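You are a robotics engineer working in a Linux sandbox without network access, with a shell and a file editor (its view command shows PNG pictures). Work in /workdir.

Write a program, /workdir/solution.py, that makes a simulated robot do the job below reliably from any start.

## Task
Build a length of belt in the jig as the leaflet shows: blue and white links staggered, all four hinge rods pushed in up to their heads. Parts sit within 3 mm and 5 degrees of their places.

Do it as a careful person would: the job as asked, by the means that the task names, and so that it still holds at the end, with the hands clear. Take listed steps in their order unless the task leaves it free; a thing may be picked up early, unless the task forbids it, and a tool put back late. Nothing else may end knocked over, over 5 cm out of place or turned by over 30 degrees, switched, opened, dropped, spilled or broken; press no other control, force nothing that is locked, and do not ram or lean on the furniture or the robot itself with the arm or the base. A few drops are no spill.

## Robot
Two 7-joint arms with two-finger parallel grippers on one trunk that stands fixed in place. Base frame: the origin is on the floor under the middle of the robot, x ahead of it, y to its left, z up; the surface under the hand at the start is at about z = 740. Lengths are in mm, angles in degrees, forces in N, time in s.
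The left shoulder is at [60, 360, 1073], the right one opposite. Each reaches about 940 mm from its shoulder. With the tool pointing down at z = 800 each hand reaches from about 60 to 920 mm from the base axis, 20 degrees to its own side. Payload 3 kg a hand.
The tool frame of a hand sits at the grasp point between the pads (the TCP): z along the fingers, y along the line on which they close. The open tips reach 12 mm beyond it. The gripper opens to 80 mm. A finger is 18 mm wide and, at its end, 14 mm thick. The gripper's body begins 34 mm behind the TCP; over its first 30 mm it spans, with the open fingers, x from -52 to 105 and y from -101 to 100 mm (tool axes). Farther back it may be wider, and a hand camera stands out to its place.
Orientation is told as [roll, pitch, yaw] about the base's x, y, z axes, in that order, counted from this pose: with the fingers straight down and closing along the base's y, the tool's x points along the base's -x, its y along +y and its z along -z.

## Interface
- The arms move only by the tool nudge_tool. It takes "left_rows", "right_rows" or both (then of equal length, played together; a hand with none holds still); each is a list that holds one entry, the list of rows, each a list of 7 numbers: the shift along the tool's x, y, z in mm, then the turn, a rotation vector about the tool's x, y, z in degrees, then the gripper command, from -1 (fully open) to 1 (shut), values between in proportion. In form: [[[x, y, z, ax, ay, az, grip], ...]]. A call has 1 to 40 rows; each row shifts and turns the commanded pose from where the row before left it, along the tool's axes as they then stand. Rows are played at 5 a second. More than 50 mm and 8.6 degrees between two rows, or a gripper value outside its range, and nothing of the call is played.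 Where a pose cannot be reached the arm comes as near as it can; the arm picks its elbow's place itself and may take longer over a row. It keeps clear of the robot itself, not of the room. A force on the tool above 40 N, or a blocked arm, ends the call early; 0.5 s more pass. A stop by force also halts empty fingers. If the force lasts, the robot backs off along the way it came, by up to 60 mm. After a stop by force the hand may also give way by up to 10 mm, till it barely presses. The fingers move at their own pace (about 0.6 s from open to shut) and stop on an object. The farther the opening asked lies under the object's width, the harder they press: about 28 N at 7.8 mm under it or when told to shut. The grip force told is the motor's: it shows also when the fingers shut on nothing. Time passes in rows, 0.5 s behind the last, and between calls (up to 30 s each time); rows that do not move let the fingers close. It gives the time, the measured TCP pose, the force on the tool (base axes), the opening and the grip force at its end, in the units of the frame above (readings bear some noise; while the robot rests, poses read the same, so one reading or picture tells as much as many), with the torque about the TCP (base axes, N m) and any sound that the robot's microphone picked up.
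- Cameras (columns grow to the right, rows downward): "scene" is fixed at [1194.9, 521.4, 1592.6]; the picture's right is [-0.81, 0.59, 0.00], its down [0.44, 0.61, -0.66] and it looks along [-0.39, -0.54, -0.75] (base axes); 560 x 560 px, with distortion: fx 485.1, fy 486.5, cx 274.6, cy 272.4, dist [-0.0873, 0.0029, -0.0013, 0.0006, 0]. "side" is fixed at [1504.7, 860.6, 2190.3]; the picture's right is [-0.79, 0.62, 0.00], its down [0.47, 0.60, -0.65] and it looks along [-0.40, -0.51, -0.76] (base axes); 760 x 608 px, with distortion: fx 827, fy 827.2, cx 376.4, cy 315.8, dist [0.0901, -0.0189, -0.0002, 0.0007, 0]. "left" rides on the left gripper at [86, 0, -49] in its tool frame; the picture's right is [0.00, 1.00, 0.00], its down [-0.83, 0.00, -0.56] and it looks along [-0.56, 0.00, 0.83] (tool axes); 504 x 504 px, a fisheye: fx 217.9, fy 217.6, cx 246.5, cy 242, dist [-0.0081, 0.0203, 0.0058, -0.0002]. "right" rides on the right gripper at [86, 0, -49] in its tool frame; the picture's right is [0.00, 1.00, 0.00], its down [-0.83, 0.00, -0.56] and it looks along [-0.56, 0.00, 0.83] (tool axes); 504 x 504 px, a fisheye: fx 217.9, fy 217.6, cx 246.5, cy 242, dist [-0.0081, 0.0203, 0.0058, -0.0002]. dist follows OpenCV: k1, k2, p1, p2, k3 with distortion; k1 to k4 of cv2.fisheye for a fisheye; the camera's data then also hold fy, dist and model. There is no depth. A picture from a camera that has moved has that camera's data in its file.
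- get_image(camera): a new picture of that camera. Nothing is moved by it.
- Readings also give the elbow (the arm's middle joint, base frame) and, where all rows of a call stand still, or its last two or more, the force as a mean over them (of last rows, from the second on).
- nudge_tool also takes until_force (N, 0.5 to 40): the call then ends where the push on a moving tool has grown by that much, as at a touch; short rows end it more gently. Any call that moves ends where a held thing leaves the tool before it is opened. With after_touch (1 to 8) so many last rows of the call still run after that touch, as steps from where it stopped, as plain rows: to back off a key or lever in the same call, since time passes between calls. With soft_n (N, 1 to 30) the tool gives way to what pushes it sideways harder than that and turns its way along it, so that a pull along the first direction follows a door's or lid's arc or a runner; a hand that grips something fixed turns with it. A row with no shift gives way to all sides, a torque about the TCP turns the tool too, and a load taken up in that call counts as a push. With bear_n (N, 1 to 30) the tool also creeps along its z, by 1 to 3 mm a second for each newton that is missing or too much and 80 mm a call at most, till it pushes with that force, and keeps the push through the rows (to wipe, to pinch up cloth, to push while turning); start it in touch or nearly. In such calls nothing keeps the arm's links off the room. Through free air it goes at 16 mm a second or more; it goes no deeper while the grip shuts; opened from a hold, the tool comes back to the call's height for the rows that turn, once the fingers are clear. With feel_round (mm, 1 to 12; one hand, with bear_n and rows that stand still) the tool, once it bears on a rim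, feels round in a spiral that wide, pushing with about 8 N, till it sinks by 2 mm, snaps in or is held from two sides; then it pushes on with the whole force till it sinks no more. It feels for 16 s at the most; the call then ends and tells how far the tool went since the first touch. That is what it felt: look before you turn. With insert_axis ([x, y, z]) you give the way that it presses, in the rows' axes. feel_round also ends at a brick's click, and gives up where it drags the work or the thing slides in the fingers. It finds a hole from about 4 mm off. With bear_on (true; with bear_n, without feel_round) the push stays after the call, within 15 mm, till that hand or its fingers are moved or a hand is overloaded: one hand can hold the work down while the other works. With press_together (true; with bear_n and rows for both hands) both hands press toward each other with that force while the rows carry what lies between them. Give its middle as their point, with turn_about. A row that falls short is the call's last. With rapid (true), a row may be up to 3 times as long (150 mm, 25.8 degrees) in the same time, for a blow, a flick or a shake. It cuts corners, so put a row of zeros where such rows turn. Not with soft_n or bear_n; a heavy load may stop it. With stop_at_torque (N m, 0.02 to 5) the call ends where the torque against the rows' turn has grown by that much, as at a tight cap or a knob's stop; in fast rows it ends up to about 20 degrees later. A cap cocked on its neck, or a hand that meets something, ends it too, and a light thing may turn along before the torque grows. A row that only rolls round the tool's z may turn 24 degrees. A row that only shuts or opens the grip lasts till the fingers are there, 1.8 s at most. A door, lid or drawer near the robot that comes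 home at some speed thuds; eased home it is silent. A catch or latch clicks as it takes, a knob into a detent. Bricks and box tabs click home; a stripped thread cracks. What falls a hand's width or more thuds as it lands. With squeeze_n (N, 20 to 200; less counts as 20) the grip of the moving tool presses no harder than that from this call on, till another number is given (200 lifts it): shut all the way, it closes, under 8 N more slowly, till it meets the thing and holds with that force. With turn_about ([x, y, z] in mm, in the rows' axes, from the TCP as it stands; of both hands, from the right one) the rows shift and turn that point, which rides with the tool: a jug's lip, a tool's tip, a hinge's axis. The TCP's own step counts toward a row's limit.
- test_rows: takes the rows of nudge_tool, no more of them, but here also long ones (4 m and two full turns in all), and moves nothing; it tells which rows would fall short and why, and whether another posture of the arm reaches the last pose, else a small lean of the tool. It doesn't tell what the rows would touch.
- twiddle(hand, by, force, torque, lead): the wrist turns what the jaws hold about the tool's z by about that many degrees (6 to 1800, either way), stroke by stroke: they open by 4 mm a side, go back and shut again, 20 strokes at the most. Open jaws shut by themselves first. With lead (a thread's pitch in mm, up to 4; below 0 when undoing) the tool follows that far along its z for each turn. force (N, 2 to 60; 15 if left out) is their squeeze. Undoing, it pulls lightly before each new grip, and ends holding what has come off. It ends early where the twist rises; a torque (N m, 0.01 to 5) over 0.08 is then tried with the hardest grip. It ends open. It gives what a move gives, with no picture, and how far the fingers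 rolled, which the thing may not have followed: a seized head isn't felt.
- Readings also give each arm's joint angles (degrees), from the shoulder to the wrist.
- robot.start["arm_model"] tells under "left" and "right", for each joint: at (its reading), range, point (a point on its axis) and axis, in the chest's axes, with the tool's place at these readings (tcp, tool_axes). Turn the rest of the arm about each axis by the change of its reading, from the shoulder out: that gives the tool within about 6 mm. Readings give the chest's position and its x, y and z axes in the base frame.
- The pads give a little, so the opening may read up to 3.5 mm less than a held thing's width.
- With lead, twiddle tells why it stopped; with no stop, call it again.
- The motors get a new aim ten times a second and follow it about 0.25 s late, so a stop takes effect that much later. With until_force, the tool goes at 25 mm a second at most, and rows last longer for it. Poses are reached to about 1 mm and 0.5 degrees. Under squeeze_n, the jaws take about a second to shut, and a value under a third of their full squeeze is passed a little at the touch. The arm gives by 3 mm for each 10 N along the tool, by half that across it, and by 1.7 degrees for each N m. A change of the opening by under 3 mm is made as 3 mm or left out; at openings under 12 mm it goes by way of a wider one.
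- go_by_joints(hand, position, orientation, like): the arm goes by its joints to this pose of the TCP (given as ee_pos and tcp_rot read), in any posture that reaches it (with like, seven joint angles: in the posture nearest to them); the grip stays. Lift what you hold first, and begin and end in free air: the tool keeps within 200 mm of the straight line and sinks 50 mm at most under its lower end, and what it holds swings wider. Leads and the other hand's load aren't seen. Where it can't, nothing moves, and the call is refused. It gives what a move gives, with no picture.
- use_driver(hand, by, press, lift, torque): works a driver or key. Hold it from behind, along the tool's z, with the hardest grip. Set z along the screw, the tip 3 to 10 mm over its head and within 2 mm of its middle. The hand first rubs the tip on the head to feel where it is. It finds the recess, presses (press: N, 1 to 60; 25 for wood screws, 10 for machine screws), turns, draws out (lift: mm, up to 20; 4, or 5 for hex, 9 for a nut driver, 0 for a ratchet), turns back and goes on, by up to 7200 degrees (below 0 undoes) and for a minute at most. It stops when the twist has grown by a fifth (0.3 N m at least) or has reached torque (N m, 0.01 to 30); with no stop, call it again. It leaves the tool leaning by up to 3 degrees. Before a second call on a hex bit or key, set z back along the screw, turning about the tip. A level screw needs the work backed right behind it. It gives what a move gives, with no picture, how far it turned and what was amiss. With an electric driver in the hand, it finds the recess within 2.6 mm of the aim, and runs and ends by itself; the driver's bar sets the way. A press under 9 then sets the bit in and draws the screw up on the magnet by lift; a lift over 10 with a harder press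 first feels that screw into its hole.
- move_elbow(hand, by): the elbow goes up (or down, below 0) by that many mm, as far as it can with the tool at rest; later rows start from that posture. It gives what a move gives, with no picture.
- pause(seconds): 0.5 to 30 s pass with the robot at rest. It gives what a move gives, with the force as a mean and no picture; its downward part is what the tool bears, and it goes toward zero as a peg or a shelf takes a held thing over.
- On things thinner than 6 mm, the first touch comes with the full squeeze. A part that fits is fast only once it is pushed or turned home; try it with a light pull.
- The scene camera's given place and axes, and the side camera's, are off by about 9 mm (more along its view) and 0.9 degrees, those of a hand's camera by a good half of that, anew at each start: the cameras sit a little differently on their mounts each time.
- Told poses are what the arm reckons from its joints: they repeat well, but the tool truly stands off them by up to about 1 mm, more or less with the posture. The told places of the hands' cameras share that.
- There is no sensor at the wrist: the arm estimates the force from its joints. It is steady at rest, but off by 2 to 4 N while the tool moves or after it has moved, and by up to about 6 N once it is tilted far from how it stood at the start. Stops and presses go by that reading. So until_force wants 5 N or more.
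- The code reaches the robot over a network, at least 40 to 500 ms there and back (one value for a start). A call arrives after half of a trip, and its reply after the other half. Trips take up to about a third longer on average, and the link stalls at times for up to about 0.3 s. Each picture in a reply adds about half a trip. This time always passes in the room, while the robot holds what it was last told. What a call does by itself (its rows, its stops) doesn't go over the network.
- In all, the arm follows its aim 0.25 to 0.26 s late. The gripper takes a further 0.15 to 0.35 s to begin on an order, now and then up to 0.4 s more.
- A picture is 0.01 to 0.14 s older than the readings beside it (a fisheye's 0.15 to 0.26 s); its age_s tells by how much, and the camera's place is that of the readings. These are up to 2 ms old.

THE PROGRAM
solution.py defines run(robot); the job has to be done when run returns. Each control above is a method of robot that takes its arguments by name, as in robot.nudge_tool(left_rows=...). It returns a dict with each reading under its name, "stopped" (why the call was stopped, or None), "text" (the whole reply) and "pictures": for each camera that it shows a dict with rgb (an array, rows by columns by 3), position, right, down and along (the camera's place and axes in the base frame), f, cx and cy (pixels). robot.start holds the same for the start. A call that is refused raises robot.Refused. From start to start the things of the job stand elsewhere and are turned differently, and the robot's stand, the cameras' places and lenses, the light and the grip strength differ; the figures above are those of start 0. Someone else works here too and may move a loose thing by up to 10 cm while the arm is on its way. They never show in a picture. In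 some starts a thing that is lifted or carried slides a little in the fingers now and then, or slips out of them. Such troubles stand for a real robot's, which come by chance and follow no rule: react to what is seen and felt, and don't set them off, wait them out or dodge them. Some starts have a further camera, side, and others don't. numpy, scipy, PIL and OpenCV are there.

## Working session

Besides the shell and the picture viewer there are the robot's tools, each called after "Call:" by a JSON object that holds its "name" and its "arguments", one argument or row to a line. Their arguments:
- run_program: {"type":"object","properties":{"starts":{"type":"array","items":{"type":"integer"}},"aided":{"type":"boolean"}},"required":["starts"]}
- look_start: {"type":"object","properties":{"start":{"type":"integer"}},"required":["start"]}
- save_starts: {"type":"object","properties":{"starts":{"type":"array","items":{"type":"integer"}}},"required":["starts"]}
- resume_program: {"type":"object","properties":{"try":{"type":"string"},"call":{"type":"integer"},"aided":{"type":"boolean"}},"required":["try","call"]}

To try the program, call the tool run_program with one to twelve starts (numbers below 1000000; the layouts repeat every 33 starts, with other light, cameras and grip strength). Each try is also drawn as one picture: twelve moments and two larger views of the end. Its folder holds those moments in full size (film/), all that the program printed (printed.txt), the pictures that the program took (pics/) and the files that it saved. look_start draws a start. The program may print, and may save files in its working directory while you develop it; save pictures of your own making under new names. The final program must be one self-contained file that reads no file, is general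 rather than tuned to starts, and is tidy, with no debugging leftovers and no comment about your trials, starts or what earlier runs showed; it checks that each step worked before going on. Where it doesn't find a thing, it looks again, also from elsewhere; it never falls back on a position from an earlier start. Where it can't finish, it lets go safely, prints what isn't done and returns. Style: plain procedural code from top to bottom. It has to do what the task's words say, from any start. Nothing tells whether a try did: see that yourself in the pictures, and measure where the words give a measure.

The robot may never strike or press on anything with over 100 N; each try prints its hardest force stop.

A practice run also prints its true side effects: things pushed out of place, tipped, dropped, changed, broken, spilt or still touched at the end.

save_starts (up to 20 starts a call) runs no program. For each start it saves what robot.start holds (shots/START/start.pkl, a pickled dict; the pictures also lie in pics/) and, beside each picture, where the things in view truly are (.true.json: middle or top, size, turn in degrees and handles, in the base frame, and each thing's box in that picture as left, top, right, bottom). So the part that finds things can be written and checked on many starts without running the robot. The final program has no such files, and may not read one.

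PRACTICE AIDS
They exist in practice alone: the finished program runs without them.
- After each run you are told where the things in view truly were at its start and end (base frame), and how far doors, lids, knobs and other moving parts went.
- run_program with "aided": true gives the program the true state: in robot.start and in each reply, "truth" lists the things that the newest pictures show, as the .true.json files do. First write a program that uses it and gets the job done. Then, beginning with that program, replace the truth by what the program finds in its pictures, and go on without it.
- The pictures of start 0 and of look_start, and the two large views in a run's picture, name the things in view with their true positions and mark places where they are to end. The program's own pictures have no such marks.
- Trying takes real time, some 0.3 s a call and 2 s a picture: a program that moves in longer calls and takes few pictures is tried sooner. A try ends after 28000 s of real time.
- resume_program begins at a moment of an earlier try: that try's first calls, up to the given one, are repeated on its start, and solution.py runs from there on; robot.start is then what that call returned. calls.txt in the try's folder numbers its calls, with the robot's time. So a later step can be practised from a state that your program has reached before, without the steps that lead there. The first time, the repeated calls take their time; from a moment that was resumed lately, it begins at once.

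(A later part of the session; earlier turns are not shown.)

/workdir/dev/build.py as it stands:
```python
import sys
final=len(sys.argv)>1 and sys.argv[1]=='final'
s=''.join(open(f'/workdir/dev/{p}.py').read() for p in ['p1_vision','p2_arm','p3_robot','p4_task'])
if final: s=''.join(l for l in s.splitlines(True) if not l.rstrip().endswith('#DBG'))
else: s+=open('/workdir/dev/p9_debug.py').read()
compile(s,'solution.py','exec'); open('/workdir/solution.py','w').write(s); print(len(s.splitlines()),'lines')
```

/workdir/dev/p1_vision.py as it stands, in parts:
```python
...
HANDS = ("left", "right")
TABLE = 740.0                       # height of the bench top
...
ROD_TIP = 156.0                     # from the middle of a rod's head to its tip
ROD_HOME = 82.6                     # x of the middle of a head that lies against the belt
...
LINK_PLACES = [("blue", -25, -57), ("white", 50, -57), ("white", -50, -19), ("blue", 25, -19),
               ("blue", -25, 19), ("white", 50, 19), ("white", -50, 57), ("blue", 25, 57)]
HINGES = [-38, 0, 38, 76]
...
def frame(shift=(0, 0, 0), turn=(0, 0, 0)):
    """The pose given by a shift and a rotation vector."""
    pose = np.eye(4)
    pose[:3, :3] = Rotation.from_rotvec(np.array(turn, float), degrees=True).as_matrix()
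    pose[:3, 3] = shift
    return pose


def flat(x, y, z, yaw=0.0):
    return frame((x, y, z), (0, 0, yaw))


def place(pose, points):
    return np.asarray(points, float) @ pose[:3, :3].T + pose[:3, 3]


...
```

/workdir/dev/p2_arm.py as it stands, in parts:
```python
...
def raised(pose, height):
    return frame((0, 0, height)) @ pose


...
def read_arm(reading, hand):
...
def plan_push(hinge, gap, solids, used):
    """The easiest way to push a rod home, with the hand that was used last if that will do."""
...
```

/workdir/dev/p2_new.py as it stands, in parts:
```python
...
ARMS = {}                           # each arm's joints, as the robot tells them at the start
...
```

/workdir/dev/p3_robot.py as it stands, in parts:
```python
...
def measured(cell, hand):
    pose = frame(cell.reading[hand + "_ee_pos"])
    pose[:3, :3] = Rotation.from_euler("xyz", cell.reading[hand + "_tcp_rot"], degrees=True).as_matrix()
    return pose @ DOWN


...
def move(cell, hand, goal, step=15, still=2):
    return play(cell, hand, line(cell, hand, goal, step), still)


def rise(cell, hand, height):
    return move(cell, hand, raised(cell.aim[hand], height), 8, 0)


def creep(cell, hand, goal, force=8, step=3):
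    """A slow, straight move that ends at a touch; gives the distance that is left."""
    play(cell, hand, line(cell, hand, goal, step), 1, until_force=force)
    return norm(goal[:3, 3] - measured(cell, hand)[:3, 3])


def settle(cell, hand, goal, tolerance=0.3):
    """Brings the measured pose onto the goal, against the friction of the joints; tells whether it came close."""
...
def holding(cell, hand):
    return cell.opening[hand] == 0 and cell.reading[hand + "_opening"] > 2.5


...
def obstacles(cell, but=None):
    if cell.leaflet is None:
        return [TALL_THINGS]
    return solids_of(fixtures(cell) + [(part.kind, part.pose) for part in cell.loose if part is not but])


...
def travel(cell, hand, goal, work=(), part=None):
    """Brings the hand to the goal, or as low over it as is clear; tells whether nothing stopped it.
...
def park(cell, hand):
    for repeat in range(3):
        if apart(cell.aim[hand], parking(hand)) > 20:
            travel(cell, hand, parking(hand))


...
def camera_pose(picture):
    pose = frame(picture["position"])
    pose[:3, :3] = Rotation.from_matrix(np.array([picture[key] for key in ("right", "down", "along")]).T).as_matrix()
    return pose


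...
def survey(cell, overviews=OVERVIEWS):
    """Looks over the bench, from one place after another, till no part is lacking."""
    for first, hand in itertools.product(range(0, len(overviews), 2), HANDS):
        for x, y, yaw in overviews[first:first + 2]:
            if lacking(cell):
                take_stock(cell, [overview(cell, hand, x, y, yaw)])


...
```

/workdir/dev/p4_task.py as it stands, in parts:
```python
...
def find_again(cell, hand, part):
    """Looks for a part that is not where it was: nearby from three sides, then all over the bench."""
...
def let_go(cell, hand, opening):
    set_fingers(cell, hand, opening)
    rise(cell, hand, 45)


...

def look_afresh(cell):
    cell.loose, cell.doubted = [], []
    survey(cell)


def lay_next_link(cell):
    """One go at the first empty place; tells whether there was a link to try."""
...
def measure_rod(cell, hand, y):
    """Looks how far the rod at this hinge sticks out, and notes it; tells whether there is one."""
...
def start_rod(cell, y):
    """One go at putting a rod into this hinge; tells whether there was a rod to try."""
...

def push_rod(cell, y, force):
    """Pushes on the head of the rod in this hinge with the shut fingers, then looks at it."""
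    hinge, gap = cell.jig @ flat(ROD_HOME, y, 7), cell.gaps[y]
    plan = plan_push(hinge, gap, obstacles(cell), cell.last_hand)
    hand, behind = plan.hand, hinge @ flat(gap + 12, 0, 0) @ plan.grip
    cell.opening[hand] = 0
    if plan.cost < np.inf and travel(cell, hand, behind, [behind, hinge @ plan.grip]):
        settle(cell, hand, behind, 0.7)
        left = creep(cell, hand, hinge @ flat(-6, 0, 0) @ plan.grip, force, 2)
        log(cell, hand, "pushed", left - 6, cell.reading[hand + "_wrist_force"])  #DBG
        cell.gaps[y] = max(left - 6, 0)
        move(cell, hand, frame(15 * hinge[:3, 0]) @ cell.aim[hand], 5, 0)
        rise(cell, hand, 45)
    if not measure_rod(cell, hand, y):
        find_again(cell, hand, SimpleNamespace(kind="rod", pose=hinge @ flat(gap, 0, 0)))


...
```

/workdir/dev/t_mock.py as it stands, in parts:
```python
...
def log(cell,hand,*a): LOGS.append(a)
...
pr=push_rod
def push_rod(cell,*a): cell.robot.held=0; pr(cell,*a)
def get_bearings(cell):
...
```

```bash
cd /workdir/dev; python3 - <<'E'
s=open('p4_task.py').read()
old=s[s.index('def push_rod('):]
new='''def push_rod(cell, y):
    """Pushes on the head of the rod in this hinge with the shut fingers; tells whether there was a way to try."""
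    hinge, gap = cell.jig @ flat(ROD_HOME, y, 7), cell.gaps[y]
    plan = plan_push(hinge, gap, obstacles(cell), cell.last_hand)
    if plan.cost == np.inf or cell.pushes[y] == 5:
        return False
    hand, behind, cell.last_hand = plan.hand, hinge @ flat(gap + 12, 0, 0) @ plan.grip, plan.hand
    cell.opening[hand] = 0
    if travel(cell, hand, behind, [behind, hinge @ plan.grip]):
        settle(cell, hand, behind, 0.7)
        left = creep(cell, hand, hinge @ flat(-6, 0, 0) @ plan.grip, 12 + 5 * cell.pushes[y], 2)
        log(cell, hand, "pushed", left - 6, cell.reading[hand + "_wrist_force"])  #DBG
        cell.gaps[y] = max(left - 6, 0)
        move(cell, hand, frame(15 * hinge[:3, 0]) @ cell.aim[hand], 5, 0)
        rise(cell, hand, 45)
    cell.pushes[y] += 1
    for other in HINGES if len(cell.gaps) == len(HINGES) else [y]:
        head = cell.jig @ flat(ROD_HOME + cell.gaps[other], other, 7)
        if not measure_rod(cell, hand, other):
            find_again(cell, hand, SimpleNamespace(kind="rod", pose=head))
    return True


# ---------------------------------------------------------------- the job

def open_hinges(cell):
    return [y for y in HINGES if cell.gaps.get(y, ROD_TIP) > 1]


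def try_next_step(cell):
    """One go at the first of the leaflet's steps that is not done; tells whether there was a way to try it."""
    if len(cell.laid) < len(LINK_PLACES):
        return lay_next_link(cell)
    y = open_hinges(cell)[0]
    return push_rod(cell, y) if y in cell.gaps else start_rod(cell, y)


def build_belt(cell):
    """Works through the steps; one that didn't work comes up again, and when it is stuck it surveys the bench anew."""
    surveys = 0
    for attempt in range(60):
        if not open_hinges(cell) or surveys > 3:
            return
        if not try_next_step(cell):
            cell.loose, cell.doubted, surveys = [], [], surveys + 1
            survey(cell)


def stand_clear(cell):
    """Lowers and lets go of whatever a hand still holds, and parks both hands."""
    for hand in HANDS:
        if holding(cell, hand):
            creep(cell, hand, raised(cell.aim[hand], TABLE + 13 - cell.aim[hand][2, 3]))
            let_go(cell, hand, 30)
    for hand in HANDS:
        park(cell, hand)


def run(robot):
    ARMS.update({hand: read_arm(robot.start, hand) for hand in HANDS})
    cell = SimpleNamespace(robot=robot, reading=robot.start, opening=dict.fromkeys(HANDS, 80), last_hand=HANDS[0],
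                           jig=None, leaflet=None, rests=[], loose=[], doubted=[], laid=[], gaps={},
                           pushes=dict.fromkeys(HINGES, 0))
    cell.aim = {hand: measured(cell, hand) for hand in HANDS}
    cell.told_mount = {hand: inv(cell.aim[hand]) @ camera_pose(robot.start["pictures"][hand]) for hand in HANDS}
    cell.mount = dict(cell.told_mount)
    try:
        if get_bearings(cell):
            build_belt(cell)
        else:
            print("Not done: the jig was not found.")
    except robot.Refused as refusal:
        print("Given up, for the robot refused a move:", refusal)
    stand_clear(cell)
    for k, (kind, _, _) in enumerate(LINK_PLACES):
        if k not in cell.laid:
            print(f"Not done: the {kind} link of row {k // 2 + 1} is not in its place.")
    for y in open_hinges(cell):
        print(f"Not done: the rod behind row {HINGES.index(y) + 1} is not pushed home.")
'''
s=s.replace(old,new)
s=s.replace('''def look_afresh(cell):
    cell.loose, cell.doubted = [], []
    survey(cell)


''','')
open('p4_task.py','w').write(s)
E
python3 build.py; sed -i 's/def push_rod(cell,\*a): cell.robot.held=0; pr(cell,\*a)/def push_rod(cell,*a): cell.robot.held=0; return pr(cell,*a)/' t_mock.py; nproc; (python3 t_mock.py 3 7 & python3 t_mock.py 15 27; wait) 2>&1 | tail -20
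```

```text
1542 lines
2
15 travels 48 strides 78 sim 543 worst (np.float64(-3.6), 'rows25', array([ 663., -156.,  782.])) maxrows 30 bad [] 19s
3 travels 51 strides 77 sim 569 worst (np.float64(-2.4), 'rows24', array([532., -33., 790.])) maxrows 28 bad [] 24s
27 travels 46 strides 65 sim 534 worst (np.float64(-0.9), 'rows73', array([877.,  54., 790.])) maxrows 32 bad [] 16s
7 travels 55 strides 93 sim 614 worst (np.float64(-6.4), 'go12', array([ 501., -365.,  850.])) maxrows 35 bad [] 32s
```

Call:
{"name": "run_program", "arguments": {
  "starts": [102,106,126,99,104,110,112,113,116,119,122,124]
}}

```text
start 102: the program ran to its end; ended at 750 s after 520 calls; force stops 0; side effects: none; picture: runs/013_start102/film.png
truly, at the start (base frame, mm): long belt link middle [503.0, -264.0, 754.0], turned -157.0 degrees; short belt link middle [654.0, -370.0, 754.0], turned 177.0 degrees; long belt link middle [830.0, 102.0, 754.0], turned -29.0 degrees; short belt link middle [776.0, -273.0, 754.0], turned -155.0 degrees; long belt link middle [532.0, -33.0, 754.0], turned 94.0 degrees; short belt link middle [653.0, -125.0, 754.0], turned -68.0 degrees; long belt link middle [615.0, 224.0, 754.0], turned -2.0 degrees; short belt link middle [816.0, -53.0, 754.0], turned 10.0 degrees; hinge rod middle [847.0, 297.0, 759.0], turned 65.0 degrees; hinge rod middle [816.0, 312.0, 759.0], turned 65.0 degrees; hinge rod middle [785.0, 326.0, 759.0], turned 65.0 degrees; hinge rod middle [754.0, 340.0, 759.0], turned 65.0 degrees; rod rest middle [798.0, 313.0, 750.0], turned 65.0 degrees; belt leaflet middle [372.0, 30.0, 873.0], turned 93.0 degrees
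truly, at the end (base frame, mm): long belt link middle [603.0, 44.0, 784.0], turned -89.0 degrees; short belt link middle [679.0, -31.0, 784.0], turned -90.0 degrees; long belt link middle [641.0, -6.0, 784.0], turned -90.0 degrees; short belt link middle [641.0, 69.0, 784.0], turned -89.0 degrees; long belt link middle [717.0, -6.0, 784.0], turned 90.0 degrees; short belt link middle [717.0, 69.0, 784.0], turned -90.0 degrees; long belt link middle [679.0, 44.0, 784.0], turned 90.0 degrees; short belt link middle [604.0, -31.0, 784.0], turned -90.0 degrees; hinge rod middle [584.0, 27.0, 776.0], turned 91.0 degrees; hinge rod middle [622.0, 27.0, 776.0], turned 90.0 degrees; hinge rod middle [660.0, 28.0, 776.0], turned 90.0 degrees; hinge rod middle [698.0, 27.0, 776.0], turned 90.0 degrees
real time 1032 cpu 59

start 106: the program ran to its end; ended at 1450 s after 936 calls; force stops 0; side effects: none; picture: runs/013_start106/film.png
truly, at the start (base frame, mm): long belt link middle [865.0, -240.0, 754.0], turned -107.0 degrees; short belt link middle [741.0, -291.0, 754.0], turned -109.0 degrees; long belt link middle [646.0, -221.0, 754.0], turned -101.0 degrees; short belt link middle [872.0, -5.0, 754.0], turned -101.0 degrees; long belt link middle [461.0, -341.0, 754.0], turned -120.0 degrees; short belt link middle [701.0, -459.0, 754.0], turned -59.0 degrees; long belt link middle [640.0, 144.0, 754.0], turned 101.0 degrees; short belt link middle [380.0, 259.0, 754.0], turned -41.0 degrees; hinge rod middle [731.0, 342.0, 759.0], turned 117.0 degrees; hinge rod middle [701.0, 327.0, 759.0], turned 117.0 degrees; hinge rod middle [670.0, 312.0, 759.0], turned 117.0 degrees; hinge rod middle [640.0, 296.0, 759.0], turned 117.0 degrees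; rod rest middle [688.0, 314.0, 750.0], turned 117.0 degrees; belt leaflet middle [393.0, -30.0, 873.0], turned 107.0 degrees
truly, at the end (base frame, mm): long belt link middle [603.0, -6.0, 784.0], turned -89.0 degrees; short belt link middle [680.0, -81.0, 784.0], turned -90.0 degrees; long belt link middle [718.0, -56.0, 784.0], turned -90.0 degrees; short belt link middle [641.0, 19.0, 784.0], turned -88.0 degrees; long belt link middle [642.0, -56.0, 784.0], turned -90.0 degrees; short belt link middle [717.0, 19.0, 784.0], turned -89.0 degrees; long belt link middle [679.0, -6.0, 784.0], turned 90.0 degrees; short belt link middle [604.0, -81.0, 784.0], turned -90.0 degrees; hinge rod middle [584.0, -23.0, 787.0], turned 90.0 degrees; hinge rod middle [622.0, -23.0, 776.0], turned 91.0 degrees; hinge rod middle [698.0, -22.0, 776.0], turned 91.0 degrees; hinge rod middle [660.0, -22.0, 776.0], turned 91.0 degrees
Not done: the rod behind row 4 is not pushed home.
real time 1570 cpu 108

start 126: the program ran to its end; ended at 675 s after 458 calls; force stops 0; side effects: none; picture: runs/013_start126/film.png
truly, at the start (base frame, mm): long belt link middle [544.0, 135.0, 754.0], turned 23.0 degrees; short belt link middle [463.0, 326.0, 754.0], turned 100.0 degrees; long belt link middle [722.0, 486.0, 754.0], turned -35.0 degrees; short belt link middle [555.0, 250.0, 754.0], turned -148.0 degrees; long belt link middle [835.0, 334.0, 754.0], turned 9.0 degrees; short belt link middle [847.0, 474.0, 754.0], turned 9.0 degrees; long belt link middle [638.0, -56.0, 754.0], turned 47.0 degrees; short belt link middle [888.0, 59.0, 754.0], turned 24.0 degrees; hinge rod middle [528.0, -238.0, 759.0], turned -77.0 degrees; hinge rod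 middle [561.0, -231.0, 759.0], turned -77.0 degrees; hinge rod middle [594.0, -223.0, 759.0], turned -77.0 degrees; hinge rod middle [628.0, -215.0, 759.0], turned -77.0 degrees; rod rest middle [577.0, -221.0, 750.0], turned -77.0 degrees
truly, at the end (base frame, mm): long belt link middle [683.0, 156.0, 784.0], turned 90.0 degrees; short belt link middle [759.0, 81.0, 784.0], turned 91.0 degrees; long belt link middle [759.0, 156.0, 784.0], turned -90.0 degrees; short belt link middle [683.0, 81.0, 784.0], turned 90.0 degrees; long belt link middle [797.0, 106.0, 784.0], turned 90.0 degrees; short belt link middle [797.0, 181.0, 784.0], turned -90.0 degrees; long belt link middle [720.0, 106.0, 784.0], turned -90.0 degrees; short belt link middle [720.0, 181.0, 784.0], turned 90.0 degrees; hinge rod middle [702.0, 123.0, 776.0], turned -90.0 degrees; hinge rod middle [740.0, 123.0, 776.0], turned -90.0 degrees; hinge rod middle [778.0, 123.0, 776.0], turned -90.0 degrees; hinge rod middle [816.0, 123.0, 776.0], turned -90.0 degrees
real time 956 cpu 53

start 99: the program ran to its end; ended at 799 s after 511 calls; force stops 0; side effects: none; picture: runs/013_start99/film.png
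truly, at the start (base frame, mm): long belt link middle [831.0, -351.0, 754.0], turned -167.0 degrees; short belt link middle [869.0, -91.0, 754.0], turned -85.0 degrees; long belt link middle [516.0, -154.0, 754.0], turned 93.0 degrees; short belt link middle [683.0, -300.0, 754.0], turned -15.0 degrees; long belt link middle [554.0, -281.0, 754.0], turned 85.0 degrees; short belt link middle [436.0, -286.0, 754.0], turned 163.0 degrees; long belt link middle [573.0, 137.0, 754.0], turned 70.0 degrees; short belt link middle [818.0, 58.0, 754.0], turned -166.0 degrees; hinge rod middle [753.0, 377.0, 759.0], turned 129.0 degrees; hinge rod middle [727.0, 356.0, 759.0], turned 129.0 degrees; hinge rod middle [701.0, 334.0, 759.0], turned 129.0 degrees; hinge rod middle [674.0, 313.0, 759.0], turned 129.0 degrees; rod rest middle [718.0, 340.0, 750.0], turned 129.0 degrees; belt leaflet middle [350.0, -8.0, 873.0], turned 94.0 degrees
truly, at the end (base frame, mm): long belt link middle [603.0, -6.0, 784.0], turned -89.0 degrees; short belt link middle [680.0, -81.0, 784.0], turned -90.0 degrees; long belt link middle [680.0, -6.0, 784.0], turned -90.0 degrees; short belt link middle [718.0, 19.0, 784.0], turned -90.0 degrees; long belt link middle [642.0, -56.0, 784.0], turned 90.0 degrees; short belt link middle [642.0, 19.0, 784.0], turned -89.0 degrees; long belt link middle [718.0, -56.0, 784.0], turned -90.0 degrees; short belt link middle [605.0, -81.0, 784.0], turned -90.0 degrees; hinge rod middle [623.0, -22.0, 776.0], turned 91.0 degrees; hinge rod middle [699.0, -22.0, 776.0], turned 90.0 degrees; hinge rod middle [661.0, -22.0, 776.0], turned 90.0 degrees; hinge rod middle [585.0, -23.0, 776.0], turned 91.0 degrees
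real time 1028 cpu 70

start 104: the program ran to its end; ended at 1423 s after 994 calls; force stops 0; side effects: none; picture: runs/013_start104/film.png
truly, at the start (base frame, mm): long belt link middle [440.0, -3.0, 754.0], turned -84.0 degrees; short belt link middle [452.0, 372.0, 754.0], turned 119.0 degrees; long belt link middle [446.0, 223.0, 754.0], turned 142.0 degrees; short belt link middle [682.0, 287.0, 754.0], turned -152.0 degrees; long belt link middle [715.0, 423.0, 754.0], turned -104.0 degrees; short belt link middle [488.0, 104.0, 754.0], turned -141.0 degrees; long belt link middle [733.0, -112.0, 754.0], turned -161.0 degrees; short belt link middle [773.0, 191.0, 754.0], turned -69.0 degrees; hinge rod middle [490.0, -251.0, 759.0], turned -103.0 degrees; hinge rod middle [524.0, -258.0, 759.0], turned -103.0 degrees; hinge rod middle [557.0, -266.0, 759.0], turned -103.0 degrees; hinge rod middle [590.0, -273.0, 759.0], turned -103.0 degrees; rod rest middle [542.0, -256.0, 750.0], turned -103.0 degrees
truly, at the end (base frame, mm): long belt link middle [697.0, 5.0, 784.0], turned -90.0 degrees; short belt link middle [697.0, 80.0, 784.0], turned 90.0 degrees; long belt link middle [660.0, 56.0, 784.0], turned 90.0 degrees; short belt link middle [583.0, -19.0, 784.0], turned 92.0 degrees; long belt link middle [621.0, 6.0, 784.0], turned 91.0 degrees; short belt link middle [621.0, 81.0, 784.0], turned 90.0 degrees; long belt link middle [583.0, 56.0, 784.0], turned -90.0 degrees; short belt link middle [660.0, -19.0, 784.0], turned -90.0 degrees; hinge rod middle [641.0, 23.0, 776.0], turned -90.0 degrees; hinge rod middle [602.0, 23.0, 776.0], turned -90.0 degrees; hinge rod middle [599.0, 23.0, 788.0], turned -90.0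 degrees; hinge rod middle [613.0, 22.0, 787.0], turned -89.0 degrees; rod rest middle [542.0, -256.0, 750.0], turned -103.0 degrees
Not done: the rod behind row 3 is not pushed home.
Not done: the rod behind row 4 is not pushed home.
real time 1585 cpu 98

start 110: the program ran to its end; ended at 725 s after 438 calls; force stops 0; side effects: none; picture: runs/013_start110/film.png
truly, at the start (base frame, mm): long belt link middle [386.0, 235.0, 754.0], turned 160.0 degrees; short belt link middle [401.0, 133.0, 754.0], turned 174.0 degrees; long belt link middle [556.0, 152.0, 754.0], turned -83.0 degrees; short belt link middle [549.0, 408.0, 754.0], turned -151.0 degrees; long belt link middle [696.0, 134.0, 754.0], turned 16.0 degrees; short belt link middle [495.0, 315.0, 754.0], turned -44.0 degrees; long belt link middle [432.0, -151.0, 754.0], turned -154.0 degrees; short belt link middle [633.0, -188.0, 754.0], turned -76.0 degrees; hinge rod middle [459.0, -321.0, 759.0], turned -116.0 degrees; hinge rod middle [490.0, -336.0, 759.0], turned -116.0 degrees; hinge rod middle [520.0, -351.0, 759.0], turned -116.0 degrees; hinge rod middle [551.0, -366.0, 759.0], turned -116.0 degrees; rod rest middle [508.0, -338.0, 750.0], turned -116.0 degrees; belt leaflet middle [889.0, 26.0, 873.0], turned -90.0 degrees
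truly, at the end (base frame, mm): long belt link middle [647.0, -44.0, 784.0], turned 91.0 degrees; short belt link middle [570.0, 31.0, 784.0], turned -90.0 degrees; long belt link middle [532.0, 6.0, 784.0], turned -90.0 degrees; short belt link middle [609.0, -69.0, 784.0], turned -89.0 degrees; long belt link middle [609.0, 6.0, 784.0], turned -90.0 degrees; short belt link middle [647.0, 31.0, 784.0], turned -90.0 degrees; long belt link middle [571.0, -44.0, 784.0], turned 91.0 degrees; short belt link middle [532.0, -69.0, 784.0], turned -90.0 degrees; hinge rod middle [666.0, -27.0, 776.0], turned -90.0 degrees; hinge rod middle [628.0, -27.0, 776.0], turned -90.0 degrees; hinge rod middle [590.0, -28.0, 776.0], turned -90.0 degrees; hinge rod middle [552.0, -28.0, 776.0], turned -90.0 degrees; rod rest middle [508.0, -338.0, 750.0], turned -116.0 degrees
real time 981 cpu 60

start 112: the program ran to its end; ended at 5933 s after 4874 calls; force stops 19, the hardest at 72 N; side effects: none; picture: runs/013_start112/film.png
truly, at the start (base frame, mm): long belt link middle [688.0, 415.0, 754.0], turned -156.0 degrees; short belt link middle [516.0, 284.0, 754.0], turned -65.0 degrees; long belt link middle [705.0, 153.0, 754.0], turned 25.0 degrees; short belt link middle [586.0, 167.0, 754.0], turned 10.0 degrees; long belt link middle [522.0, -40.0, 754.0], turned -180.0 degrees; short belt link middle [702.0, 259.0, 754.0], turned 123.0 degrees; long belt link middle [430.0, -286.0, 754.0], turned -13.0 degrees; short belt link middle [757.0, -200.0, 754.0], turned 83.0 degrees; hinge rod middle [631.0, -338.0, 759.0], turned -99.0 degrees; hinge rod middle [665.0, -344.0, 759.0], turned -99.0 degrees; hinge rod middle [698.0, -349.0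, 759.0], turned -99.0 degrees; hinge rod middle [732.0, -354.0, 759.0], turned -99.0 degrees; rod rest middle [683.0, -340.0, 750.0], turned -99.0 degrees
truly, at the end (base frame, mm): long belt link middle [726.0, -42.0, 784.0], turned 61.0 degrees; short belt link middle [516.0, 284.0, 754.0], turned -65.0 degrees; long belt link middle [491.0, 82.0, 754.0], turned -45.0 degrees; short belt link middle [688.0, 30.0, 784.0], turned -92.0 degrees; long belt link middle [634.0, 5.0, 784.0], turned -90.0 degrees; short belt link middle [632.0, -71.0, 784.0], turned 90.0 degrees; long belt link middle [605.0, -187.0, 754.0], turned 45.0 degrees; short belt link middle [757.0, -200.0, 754.0], turned 83.0 degrees; hinge rod middle [631.0, -338.0, 759.0], turned -99.0 degrees; hinge rod middle [665.0, -344.0, 759.0], turned -99.0 degrees; hinge rod middle [698.0, -349.0, 759.0], turned -99.0 degrees; hinge rod middle [732.0, -354.0, 759.0], turned -99.0 degrees; rod rest middle [683.0, -340.0, 750.0], turned -99.0 degrees
Not done: the blue link of row 2 is not in its place.
Not done: the blue link of row 3 is not in its place.
Not done: the white link of row 3 is not in its place.
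Not done: the white link of row 4 is not in its place.
Not done: the blue link of row 4 is not in its place.
Not done: the rod behind row 1 is not pushed home.
Not done: the rod behind row 2 is not pushed home.
Not done: the rod behind row 3 is not pushed home.
Not done: the rod behind row 4 is not pushed home.
real time 6469 cpu 314

start 113: the program ran to its end; ended at 671 s after 452 calls; force stops 0; side effects: none; picture: runs/013_start113/film.png
truly, at the start (base frame, mm): long belt link middle [430.0, 105.0, 754.0], turned 47.0 degrees; short belt link middle [655.0, 446.0, 754.0], turned -136.0 degrees; long belt link middle [666.0, 314.0, 754.0], turned -72.0 degrees; short belt link middle [735.0, 186.0, 754.0], turned -156.0 degrees; long belt link middle [498.0, 241.0, 754.0], turned -65.0 degrees; short belt link middle [757.0, 266.0, 754.0], turned 92.0 degrees; long belt link middle [701.0, -147.0, 754.0], turned -70.0 degrees; short belt link middle [462.0, -68.0, 754.0], turned 4.0 degrees; hinge rod middle [444.0, -259.0, 759.0], turned -69.0 degrees; hinge rod middle [476.0, -247.0, 759.0], turned -69.0 degrees; hinge rod middle [508.0, -235.0, 759.0], turned -69.0 degrees; hinge rod middle [539.0, -222.0, 759.0], turned -69.0 degrees; rod rest middle [490.0, -235.0, 750.0], turned -69.0 degrees
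truly, at the end (base frame, mm): long belt link middle [583.0, 56.0, 784.0], turned 90.0 degrees; short belt link middle [659.0, -19.0, 784.0], turned 90.0 degrees; long belt link middle [659.0, 56.0, 784.0], turned -90.0 degrees; short belt link middle [621.0, 81.0, 784.0], turned 90.0 degrees; long belt link middle [697.0, 6.0, 784.0], turned -89.0 degrees; short belt link middle [696.0, 81.0, 784.0], turned 90.0 degrees; long belt link middle [621.0, 6.0, 784.0], turned -90.0 degrees; short belt link middle [583.0, -19.0, 784.0], turned -89.0 degrees; hinge rod middle [602.0, 23.0, 776.0], turned -90.0 degrees; hinge rod middle [640.0, 23.0, 776.0], turned -90.0 degrees; hinge rod middle [678.0, 22.0, 776.0], turned -89.0 degrees; hinge rod middle [716.0, 23.0, 776.0], turned -89.0 degrees; rod rest middle [490.0, -235.0, 750.0], turned -69.0 degrees
real time 930 cpu 56

start 116: the program ran to its end; ended at 662 s after 450 calls; force stops 0; side effects: none; picture: runs/013_start116/film.png
truly, at the start (base frame, mm): long belt link middle [860.0, -88.0, 754.0], turned -99.0 degrees; short belt link middle [759.0, -481.0, 754.0], turned -151.0 degrees; long belt link middle [899.0, -267.0, 754.0], turned -71.0 degrees; short belt link middle [622.0, -446.0, 754.0], turned -151.0 degrees; long belt link middle [683.0, -328.0, 754.0], turned 53.0 degrees; short belt link middle [555.0, -525.0, 754.0], turned -2.0 degrees; long belt link middle [764.0, 42.0, 754.0], turned -48.0 degrees; short belt link middle [566.0, 140.0, 754.0], turned -96.0 degrees; hinge rod middle [753.0, 202.0, 759.0], turned 78.0 degrees; hinge rod middle [719.0, 210.0, 759.0], turned 78.0 degrees; hinge rod middle [686.0, 217.0, 759.0], turned 78.0 degrees; hinge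 rod middle [653.0, 224.0, 759.0], turned 78.0 degrees; belt leaflet middle [397.0, -198.0, 873.0], turned 92.0 degrees; rod rest middle [701.0, 207.0, 750.0], turned 78.0 degrees
truly, at the end (base frame, mm): long belt link middle [718.0, -156.0, 790.0], turned -90.0 degrees; short belt link middle [641.0, -81.0, 784.0], turned -91.0 degrees; long belt link middle [603.0, -105.0, 784.0], turned 90.0 degrees; short belt link middle [602.0, -180.0, 784.0], turned -90.0 degrees; long belt link middle [640.0, -156.0, 784.0], turned 90.0 degrees; short belt link middle [717.0, -81.0, 786.0], turned 89.0 degrees; long belt link middle [679.0, -105.0, 788.0], turned -91.0 degrees; short belt link middle [678.0, -181.0, 784.0], turned -90.0 degrees; hinge rod middle [753.0, 202.0, 759.0], turned 78.0 degrees; hinge rod middle [719.0, 210.0, 759.0], turned 78.0 degrees; hinge rod middle [686.0, 217.0, 759.0], turned 78.0 degrees; hinge rod middle [698.0, -110.0, 781.0], turned 89.0 degrees; belt leaflet middle [397.0, -198.0, 873.0], turned 92.0 degrees
Not done: the rod behind row 1 is not pushed home.
Not done: the rod behind row 2 is not pushed home.
Not done: the rod behind row 3 is not pushed home.
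Not done: the rod behind row 4 is not pushed home.
real time 855 cpu 56

start 119: the program ran to its end; ended at 1062 s after 659 calls; force stops 0; side effects: none; picture: runs/013_start119/film.png
truly, at the start (base frame, mm): long belt link middle [467.0, 115.0, 754.0], turned -60.0 degrees; short belt link middle [554.0, 294.0, 754.0], turned -121.0 degrees; long belt link middle [643.0, 204.0, 754.0], turned -79.0 degrees; short belt link middle [425.0, 344.0, 754.0], turned 13.0 degrees; long belt link middle [783.0, 80.0, 756.0], turned -111.0 degrees; short belt link middle [744.0, 453.0, 754.0], turned -158.0 degrees; long belt link middle [444.0, -92.0, 754.0], turned -135.0 degrees; short belt link middle [704.0, -105.0, 754.0], turned 82.0 degrees; hinge rod middle [637.0, -248.0, 759.0], turned -88.0 degrees; hinge rod middle [671.0, -247.0, 759.0], turned -88.0 degrees; hinge rod middle [705.0, -246.0, 759.0], turned -88.0 degrees; hinge rod middle [739.0, -245.0, 759.0], turned -88.0 degrees; rod rest middle [688.0, -241.0, 750.0], turned -88.0 degrees
truly, at the end (base frame, mm): long belt link middle [621.0, 6.0, 784.0], turned -90.0 degrees; short belt link middle [621.0, 81.0, 784.0], turned 90.0 degrees; long belt link middle [659.0, 56.0, 784.0], turned -90.0 degrees; short belt link middle [659.0, -19.0, 784.0], turned 90.0 degrees; long belt link middle [697.0, 6.0, 784.0], turned 91.0 degrees; short belt link middle [696.0, 81.0, 784.0], turned 90.0 degrees; long belt link middle [583.0, 56.0, 784.0], turned 90.0 degrees; short belt link middle [583.0, -19.0, 784.0], turned 91.0 degrees; hinge rod middle [602.0, 23.0, 776.0], turned -90.0 degrees; hinge rod middle [640.0, 23.0, 776.0], turned -90.0 degrees; hinge rod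 middle [678.0, 23.0, 776.0], turned -90.0 degrees; hinge rod middle [716.0, 23.0, 776.0], turned -89.0 degrees
real time 1284 cpu 94

start 122: the program ran to its end; ended at 848 s after 494 calls; force stops 0; side effects: none; picture: runs/013_start122/film.png
truly, at the start (base frame, mm): long belt link middle [733.0, -319.0, 754.0], turned 26.0 degrees; short belt link middle [590.0, -391.0, 754.0], turned -131.0 degrees; long belt link middle [604.0, -273.0, 754.0], turned -152.0 degrees; short belt link middle [456.0, -394.0, 754.0], turned -13.0 degrees; long belt link middle [785.0, -485.0, 754.0], turned 94.0 degrees; short belt link middle [591.0, -543.0, 754.0], turned -111.0 degrees; long belt link middle [586.0, 85.0, 754.0], turned -52.0 degrees; short belt link middle [819.0, 1.0, 754.0], turned 173.0 degrees; hinge rod middle [711.0, 236.0, 759.0], turned 63.0 degrees; hinge rod middle [681.0, 252.0, 759.0], turned 63.0 degrees; hinge rod middle [651.0, 268.0, 759.0], turned 63.0 degrees; hinge rod middle [621.0, 283.0, 759.0], turned 63.0 degrees; belt leaflet middle [409.0, -96.0, 873.0], turned 93.0 degrees; rod rest middle [663.0, 254.0, 750.0], turned 63.0 degrees
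truly, at the end (base frame, mm): long belt link middle [680.0, -106.0, 784.0], turned 90.0 degrees; short belt link middle [680.0, -181.0, 784.0], turned -90.0 degrees; long belt link middle [718.0, -156.0, 784.0], turned -90.0 degrees; short belt link middle [642.0, -81.0, 784.0], turned -89.0 degrees; long belt link middle [604.0, -106.0, 784.0], turned 92.0 degrees; short belt link middle [718.0, -81.0, 784.0], turned -90.0 degrees; long belt link middle [642.0, -156.0, 784.0], turned -90.0 degrees; short belt link middle [605.0, -181.0, 784.0], turned 90.0 degrees; hinge rod middle [585.0, -123.0, 776.0], turned 91.0 degrees; hinge rod middle [623.0, -123.0, 776.0], turned 91.0 degrees; hinge rod middle [661.0, -123.0, 776.0], turned 90.0 degrees; hinge rod middle [699.0, -123.0, 776.0], turned 90.0 degrees
real time 1091 cpu 61

start 124: the program ran to its end; ended at 746 s after 427 calls; force stops 0; side effects: none; picture: runs/013_start124/film.png
truly, at the start (base frame, mm): long belt link middle [643.0, -141.0, 754.0], turned -168.0 degrees; short belt link middle [600.0, -277.0, 754.0], turned 134.0 degrees; long belt link middle [738.0, -366.0, 754.0], turned 22.0 degrees; short belt link middle [814.0, -156.0, 754.0], turned -11.0 degrees; long belt link middle [532.0, -120.0, 754.0], turned 87.0 degrees; short belt link middle [725.0, -232.0, 754.0], turned 55.0 degrees; long belt link middle [641.0, 462.0, 754.0], turned 173.0 degrees; short belt link middle [854.0, 125.0, 754.0], turned 71.0 degrees; hinge rod middle [850.0, 300.0, 759.0], turned 107.0 degrees; hinge rod middle [817.0, 290.0, 759.0], turned 107.0 degrees; hinge rod middle [785.0, 280.0, 759.0], turned 107.0 degrees; hinge rod middle [752.0, 270.0, 759.0], turned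 107.0 degrees; rod rest middle [803.0, 279.0, 750.0], turned 107.0 degrees; belt leaflet middle [373.0, -23.0, 873.0], turned 85.0 degrees
truly, at the end (base frame, mm): long belt link middle [679.0, 45.0, 788.0], turned -90.0 degrees; short belt link middle [678.0, -30.0, 784.0], turned 90.0 degrees; long belt link middle [602.0, 45.0, 784.0], turned 90.0 degrees; short belt link middle [602.0, -29.0, 784.0], turned -90.0 degrees; long belt link middle [718.0, -6.0, 790.0], turned -90.0 degrees; short belt link middle [640.0, 70.0, 784.0], turned 89.0 degrees; long belt link middle [640.0, -5.0, 784.0], turned 90.0 degrees; short belt link middle [717.0, 69.0, 785.0], turned -90.0 degrees; hinge rod middle [850.0, 300.0, 759.0], turned 107.0 degrees; hinge rod middle [817.0, 290.0, 759.0], turned 107.0 degrees; hinge rod middle [785.0, 280.0, 759.0], turned 107.0 degrees; hinge rod middle [699.0, 41.0, 781.0], turned 90.0 degrees
Not done: the rod behind row 1 is not pushed home.
Not done: the rod behind row 2 is not pushed home.
Not done: the rod behind row 3 is not pushed home.
Not done: the rod behind row 4 is not pushed home.
real time 932 cpu 56
```

```bash
cd /workdir/runs; for s in 116 124; do echo == $s; n=$(grep -n "PLAN ROD" 013_start$s/log.txt | head -1 | cut -d: -f1); tail -n +$n 013_start$s/log.txt | grep -v "stride\|  jig" | cut -c1-190 | head -48; done
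```

```text
== 116
506s c344 #49 l PLAN ROD -38 [668.8 296.3 758.9] 13.76 roll 0.00 [-0.0 -14.0 -0.0]
506s c344 #49 r travel [430.0 -500.0 1070.0] 15.00 rows 22 top 1070.00 swing 0 lift 0 berth 16
513s c348 #49 l travel [669.0 297.2 807.9] -102.22 rows 19 top 1070.00 swing 0 lift 0 berth 16
520s c353 #50 l close rod [668.8 296.3 758.8] 77.66 moved 0.14 0.88 aslant [1.0 0.0 0.9] [-0.0 -0.4 -0.0] 0.90
521s c354 #50 l settled 0 [-0.2 -0.1 0.1] [0.1 -0.1 0.1] aim [0.0 0.0 -0.0]
524s c355 #50 l down 0.72 [0.0 0.3 0.7]
525s c356 #50 l gripped 11.00 27.10 [2.0, 0.3, -0.3]
525s c356 #50 l travel [698.3 127.6 781.0] -89.99 rows 9 top 789.33 swing 0 lift 6.06 berth 16
529s c360 #51 l in hand rod [0.5 -0.0 -0.3] [-0.0 -0.1 -0.0] 0.80 0.80
529s c360 #51 l tip [18.9 0.0 5.3]
538s c367 #51 l settled 4 [-0.4 -0.8 0.8] [0.2 0.1 -0.1] aim [-0.2 -0.2 0.2]
538s c368 #52 l in hand rod [-0.0 -0.0 0.0] [-0.0 -0.1 -0.1] 0.80 0.80
538s c368 #52 l tip [-1.5 0.8 -0.5]
545s c374 #52 l settled 4 [0.1 -0.3 0.3] [0.1 0.0 0.3] aim [0.4 0.2 0.2]
549s c378 #52 l settled 3 [0.3 0.2 -0.2] [-0.3 0.0 0.1] aim [0.1 0.4 -0.7]
552s c379 #52 l threading (0, 0) 134.00 134.23 [2.0, 0.4, -0.5]
561s c380 #52 l STOP stopped in row 38 (left hand): the force on the tool changed by as muc [699.8 -13.5 784.1] [698.2 -25.9 781.8] [2.2, 2.5, -0.9]
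561s c380 #52 l threading (0, 0) 20.44 33.16 [2.2, 2.5, -0.9]
566s c384 #52 l settled 2 [-0.3 -0.0 0.2] [-0.1 0.0 0.1] aim [1.0 0.6 0.6]
568s c385 #52 l STOP stopped in row 9 (left hand): the force on the tool changed by as much [698.1 -15.0 781.6] [698.2 -25.9 781.8] [1.5, 0.7, -2.1]
568s c385 #52 l threading (0, 0) 20.44 31.36 [1.5, 0.7, -2.1]
572s c387 #52 l settled 0 [0.2 0.1 -0.1] [0.1 -0.1 0.1] aim [0.0 -0.0 0.0]
574s c388 #52 l threading (-1, 0) 20.44 20.68 [2.2, 1.4, -1.0]
578s c390 #52 l travel [698.3 3.3 785.7] -89.99 rows 3 top 788.91 swing 0 lift 0.16 berth 16
583s c394 #52 l settled 0 [0.1 -0.4 0.4] [-0.0 -0.0 -0.0] aim [0.0 -0.0 0.0]
587s c395 #52 l STOP stopped in row 16 (left hand): the force on the tool changed by as muc [699.0 -17.8 784.2] [698.3 -35.4 785.7] [0.2, 1.9, -1.5]
587s c395 #52 l pushed 11.70 [0.2, 1.9, -1.5]
590s c398 #53 l ROD GAP -38 [13.9 -1.0 -0.2] 0.85
590s c398 #53 l travel [698.3 -3.5 785.7] -89.99 rows 3 top 829.20 swing 0 lift 0.16 berth 16
595s c402 #53 l settled 0 [-0.0 0.1 0.0] [0.1 -0.2 0.1] aim [0.0 0.0 0.0]
599s c403 #53 l STOP stopped in row 14 (left hand): the force on the tool changed by as muc [699.3 -18.1 784.5] [698.3 -35.4 785.7] [0.5, 2.9, -1.4]
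599s c403 #53 l pushed 11.39 [0.5, 2.9, -1.4]
602s c406 #54 l ROD GAP -38 [13.8 -0.5 -0.1] 0.85
602s c406 #54 l travel [698.3 -3.7 785.7] -89.99 rows 3 top 829.50 swing 0 lift 0.16 berth 16
607s c410 #54 l settled 0 [0.1 0.3 0.0] [-0.0 -0.0 -0.0] aim [-0.0 -0.0 -0.0]
610s c411 #54 l STOP stopped in row 15 (left hand): the force on the tool changed by as muc [698.8 -18.0 784.2] [698.3 -35.4 785.7] [-0.2, 2.6, -2.0]
610s c411 #54 l pushed 11.49 [-0.2, 2.6, -2.0]
614s c414 #55 l ROD GAP -38 [13.5 -0.5 -0.3] 0.84
614s c414 #55 l travel [698.3 -3.9 785.7] -89.99 rows 3 top 829.20 swing 0 lift 0.16 berth 16
619s c418 #55 l settled 0 [-0.2 -0.3 -0.1] [0.0 -0.1 0.2] aim [0.0 0.0 0.0]
623s c419 #55 l STOP stopped in row 16 (left hand): the force on the tool changed by as muc [699.3 -18.0 784.7] [698.3 -35.4 785.7] [0.0, 5.3, 0.2]
623s c419 #55 l pushed 11.48 [0.0, 5.3, 0.2]
626s c422 #56 l ROD GAP -38 [13.7 -0.2 -0.2] 0.84
626s c422 #56 l travel [698.3 -3.7 785.7] -89.99 rows 3 top 829.70 swing 0 lift 0.16 berth 16
631s c426 #56 l settled 0 [0.2 -0.1 -0.2] [-0.1 -0.0 -0.0] aim [0.0 0.0 0.0]
635s c427 #56 l STOP stopped in row 17 (left hand): the force on the tool changed by as muc [701.3 -18.0 784.3] [698.3 -35.4 785.7] [0.0, 2.7, 0.4]
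635s c427 #56 l pushed 11.73 [0.0, 2.7, 0.4]
638s c430 #57 l ROD GAP -38 [13.8 -1.4 -0.2] 0.78
== 124
558s c321 #47 l PLAN ROD -38 [730.1 341.8 758.9] 14.81 roll 0.00 [-0.0 -14.0 -0.0]
558s c321 #47 r travel [430.0 -500.0 1070.0] 15.00 rows 27 top 1070.00 swing 0 lift 0 berth 16
566s c325 #47 l travel [729.8 342.7 807.9] -72.89 rows 19 top 1070.00 swing 0 lift 0 berth 16
573s c330 #48 l close rod [730.3 341.1 759.0] 106.97 moved 0.70 0.89 aslant [2.0 -0.1 1.9] [0.0 -0.6 -0.0] 0.92
576s c331 #48 l settled 0 [0.0 0.7 -0.1] [-0.1 0.2 0.3] aim [0.0 -0.0 0.0]
578s c332 #48 l down 0.97 [0.0 0.9 0.2]
580s c333 #48 l gripped 11.20 25.60 [1.5, 1.2, 1.6]
580s c333 #48 l travel [697.5 278.4 781.0] -89.91 rows 5 top 791.56 swing 0 lift 6.06 berth 16
585s c337 #49 l in hand rod [-0.9 -0.1 -0.4] [-0.0 -0.2 0.1] 0.81 0.81
585s c337 #49 l tip [17.4 -0.3 4.8]
595s c344 #49 l settled 4 [-0.5 -0.2 0.2] [-0.1 0.3 -0.0] aim [-0.2 -0.4 -0.1]
595s c345 #50 l in hand rod [1.1 -0.1 0.5] [-0.0 -0.2 -0.1] 0.80 0.82
595s c345 #50 l tip [0.2 0.6 0.5]
600s c348 #50 l settled 2 [0.1 -0.3 0.1] [-0.2 -0.1 -0.1] aim [0.5 0.0 0.4]
602s c349 #50 l settled 0 [0.2 -0.3 0.2] [-0.2 -0.1 -0.1] aim [0.0 0.0 0.0]
605s c350 #50 l threading (0, 0) 134.00 134.67 [2.5, 2.3, 0.6]
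614s c351 #50 l STOP stopped in row 38 (left hand): the force on the tool changed by as muc [698.2 138.3 783.2] [697.3 124.9 781.0] [2.1, 3.1, -1.1]
614s c351 #50 l threading (0, 0) 20.17 33.76 [2.1, 3.1, -1.1]
624s c358 #50 l settled 4 [-0.3 -0.2 0.4] [0.0 -0.1 -0.0] aim [0.2 0.7 0.3]
627s c359 #50 l STOP stopped in row 9 (left hand): the force on the tool changed by as much [697.8 136.7 781.1] [697.3 124.9 781.0] [1.8, 0.1, -1.0]
627s c359 #50 l threading (0, 0) 20.17 31.96 [1.8, 0.1, -1.0]
630s c361 #50 l settled 0 [-0.1 -0.2 0.2] [-0.1 0.1 -0.4] aim [0.0 0.0 0.0]
633s c362 #50 l STOP stopped in row 8 (left hand): the force on the tool changed by as much [697.3 138.6 780.4] [697.3 124.9 781.0] [1.6, 2.9, -1.5]
633s c362 #50 l threading (-1, 0) 20.17 33.93 [1.6, 2.9, -1.5]
638s c365 #50 l settled 1 [0.0 -0.2 -0.0] [0.0 0.1 0.1] aim [0.5 0.4 -0.5]
641s c366 #50 l threading (1, 0) 20.17 20.53 [2.6, 2.0, -0.3]
645s c368 #50 l travel [697.7 154.0 785.7] -89.91 rows 3 top 789.60 swing 0 lift 0.16 berth 16
651s c372 #50 l settled 0 [-0.0 0.2 -0.1] [0.0 -0.0 0.2] aim [0.0 0.0 0.0]
655s c373 #50 l STOP stopped in row 15 (left hand): the force on the tool changed by as muc [698.1 133.4 784.9] [697.8 115.4 785.7] [2.1, 2.1, 0.6]
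655s c373 #50 l pushed 12.00 [2.1, 2.1, 0.6]
658s c376 #51 l ROD GAP -38 [14.1 -0.1 0.1] 0.78
658s c376 #51 l travel [697.7 147.5 785.7] -89.91 rows 3 top 829.90 swing 0 lift 0.16 berth 16
665s c380 #51 l settled 0 [0.1 -0.2 -0.1] [0.3 0.1 -0.1] aim [0.0 0.0 -0.0]
668s c381 #51 l STOP stopped in row 14 (left hand): the force on the tool changed by as muc [698.5 133.1 785.0] [697.8 115.4 785.7] [1.7, 2.9, -0.7]
668s c381 #51 l pushed 11.71 [1.7, 2.9, -0.7]
672s c384 #52 l ROD GAP -38 [13.9 -0.1 -0.0] 0.82
672s c384 #52 l travel [697.7 147.4 785.7] -89.91 rows 3 top 830.00 swing 0 lift 0.16 berth 16
679s c388 #52 l settled 0 [-0.0 -0.1 0.3] [-0.0 -0.0 -0.1] aim [-0.0 0.0 0.0]
682s c389 #52 l STOP stopped in row 15 (left hand): the force on the tool changed by as muc [698.8 133.2 785.0] [697.8 115.4 785.7] [0.9, 0.8, 0.2]
682s c389 #52 l pushed 11.82 [0.9, 0.8, 0.2]
686s c392 #53 l ROD GAP -38 [13.9 -0.2 0.0] 0.80
686s c392 #53 l travel [697.7 147.3 785.7] -89.91 rows 3 top 830.00 swing 0 lift 0.16 berth 16
693s c396 #53 l settled 0 [-0.2 -0.0 0.1] [0.0 -0.0 0.0] aim [0.0 -0.0 0.0]
697s c397 #53 l STOP stopped in row 16 (left hand): the force on the tool changed by as muc [698.5 133.2 784.8] [697.8 115.4 785.7] [2.1, 3.7, -0.5]
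697s c397 #53 l pushed 11.81 [2.1, 3.7, -0.5]
702s c400 #54 l ROD GAP -38 [13.4 -0.0 0.0] 0.77
702s c400 #54 l travel [697.7 146.8 785.7] -89.91 rows 3 top 829.80 swing 0 lift 0.16 berth 16
709s c404 #54 l settled 0 [0.5 -0.2 -0.3] [0.2 -0.1 0.0] aim [0.0 0.0 0.0]
```

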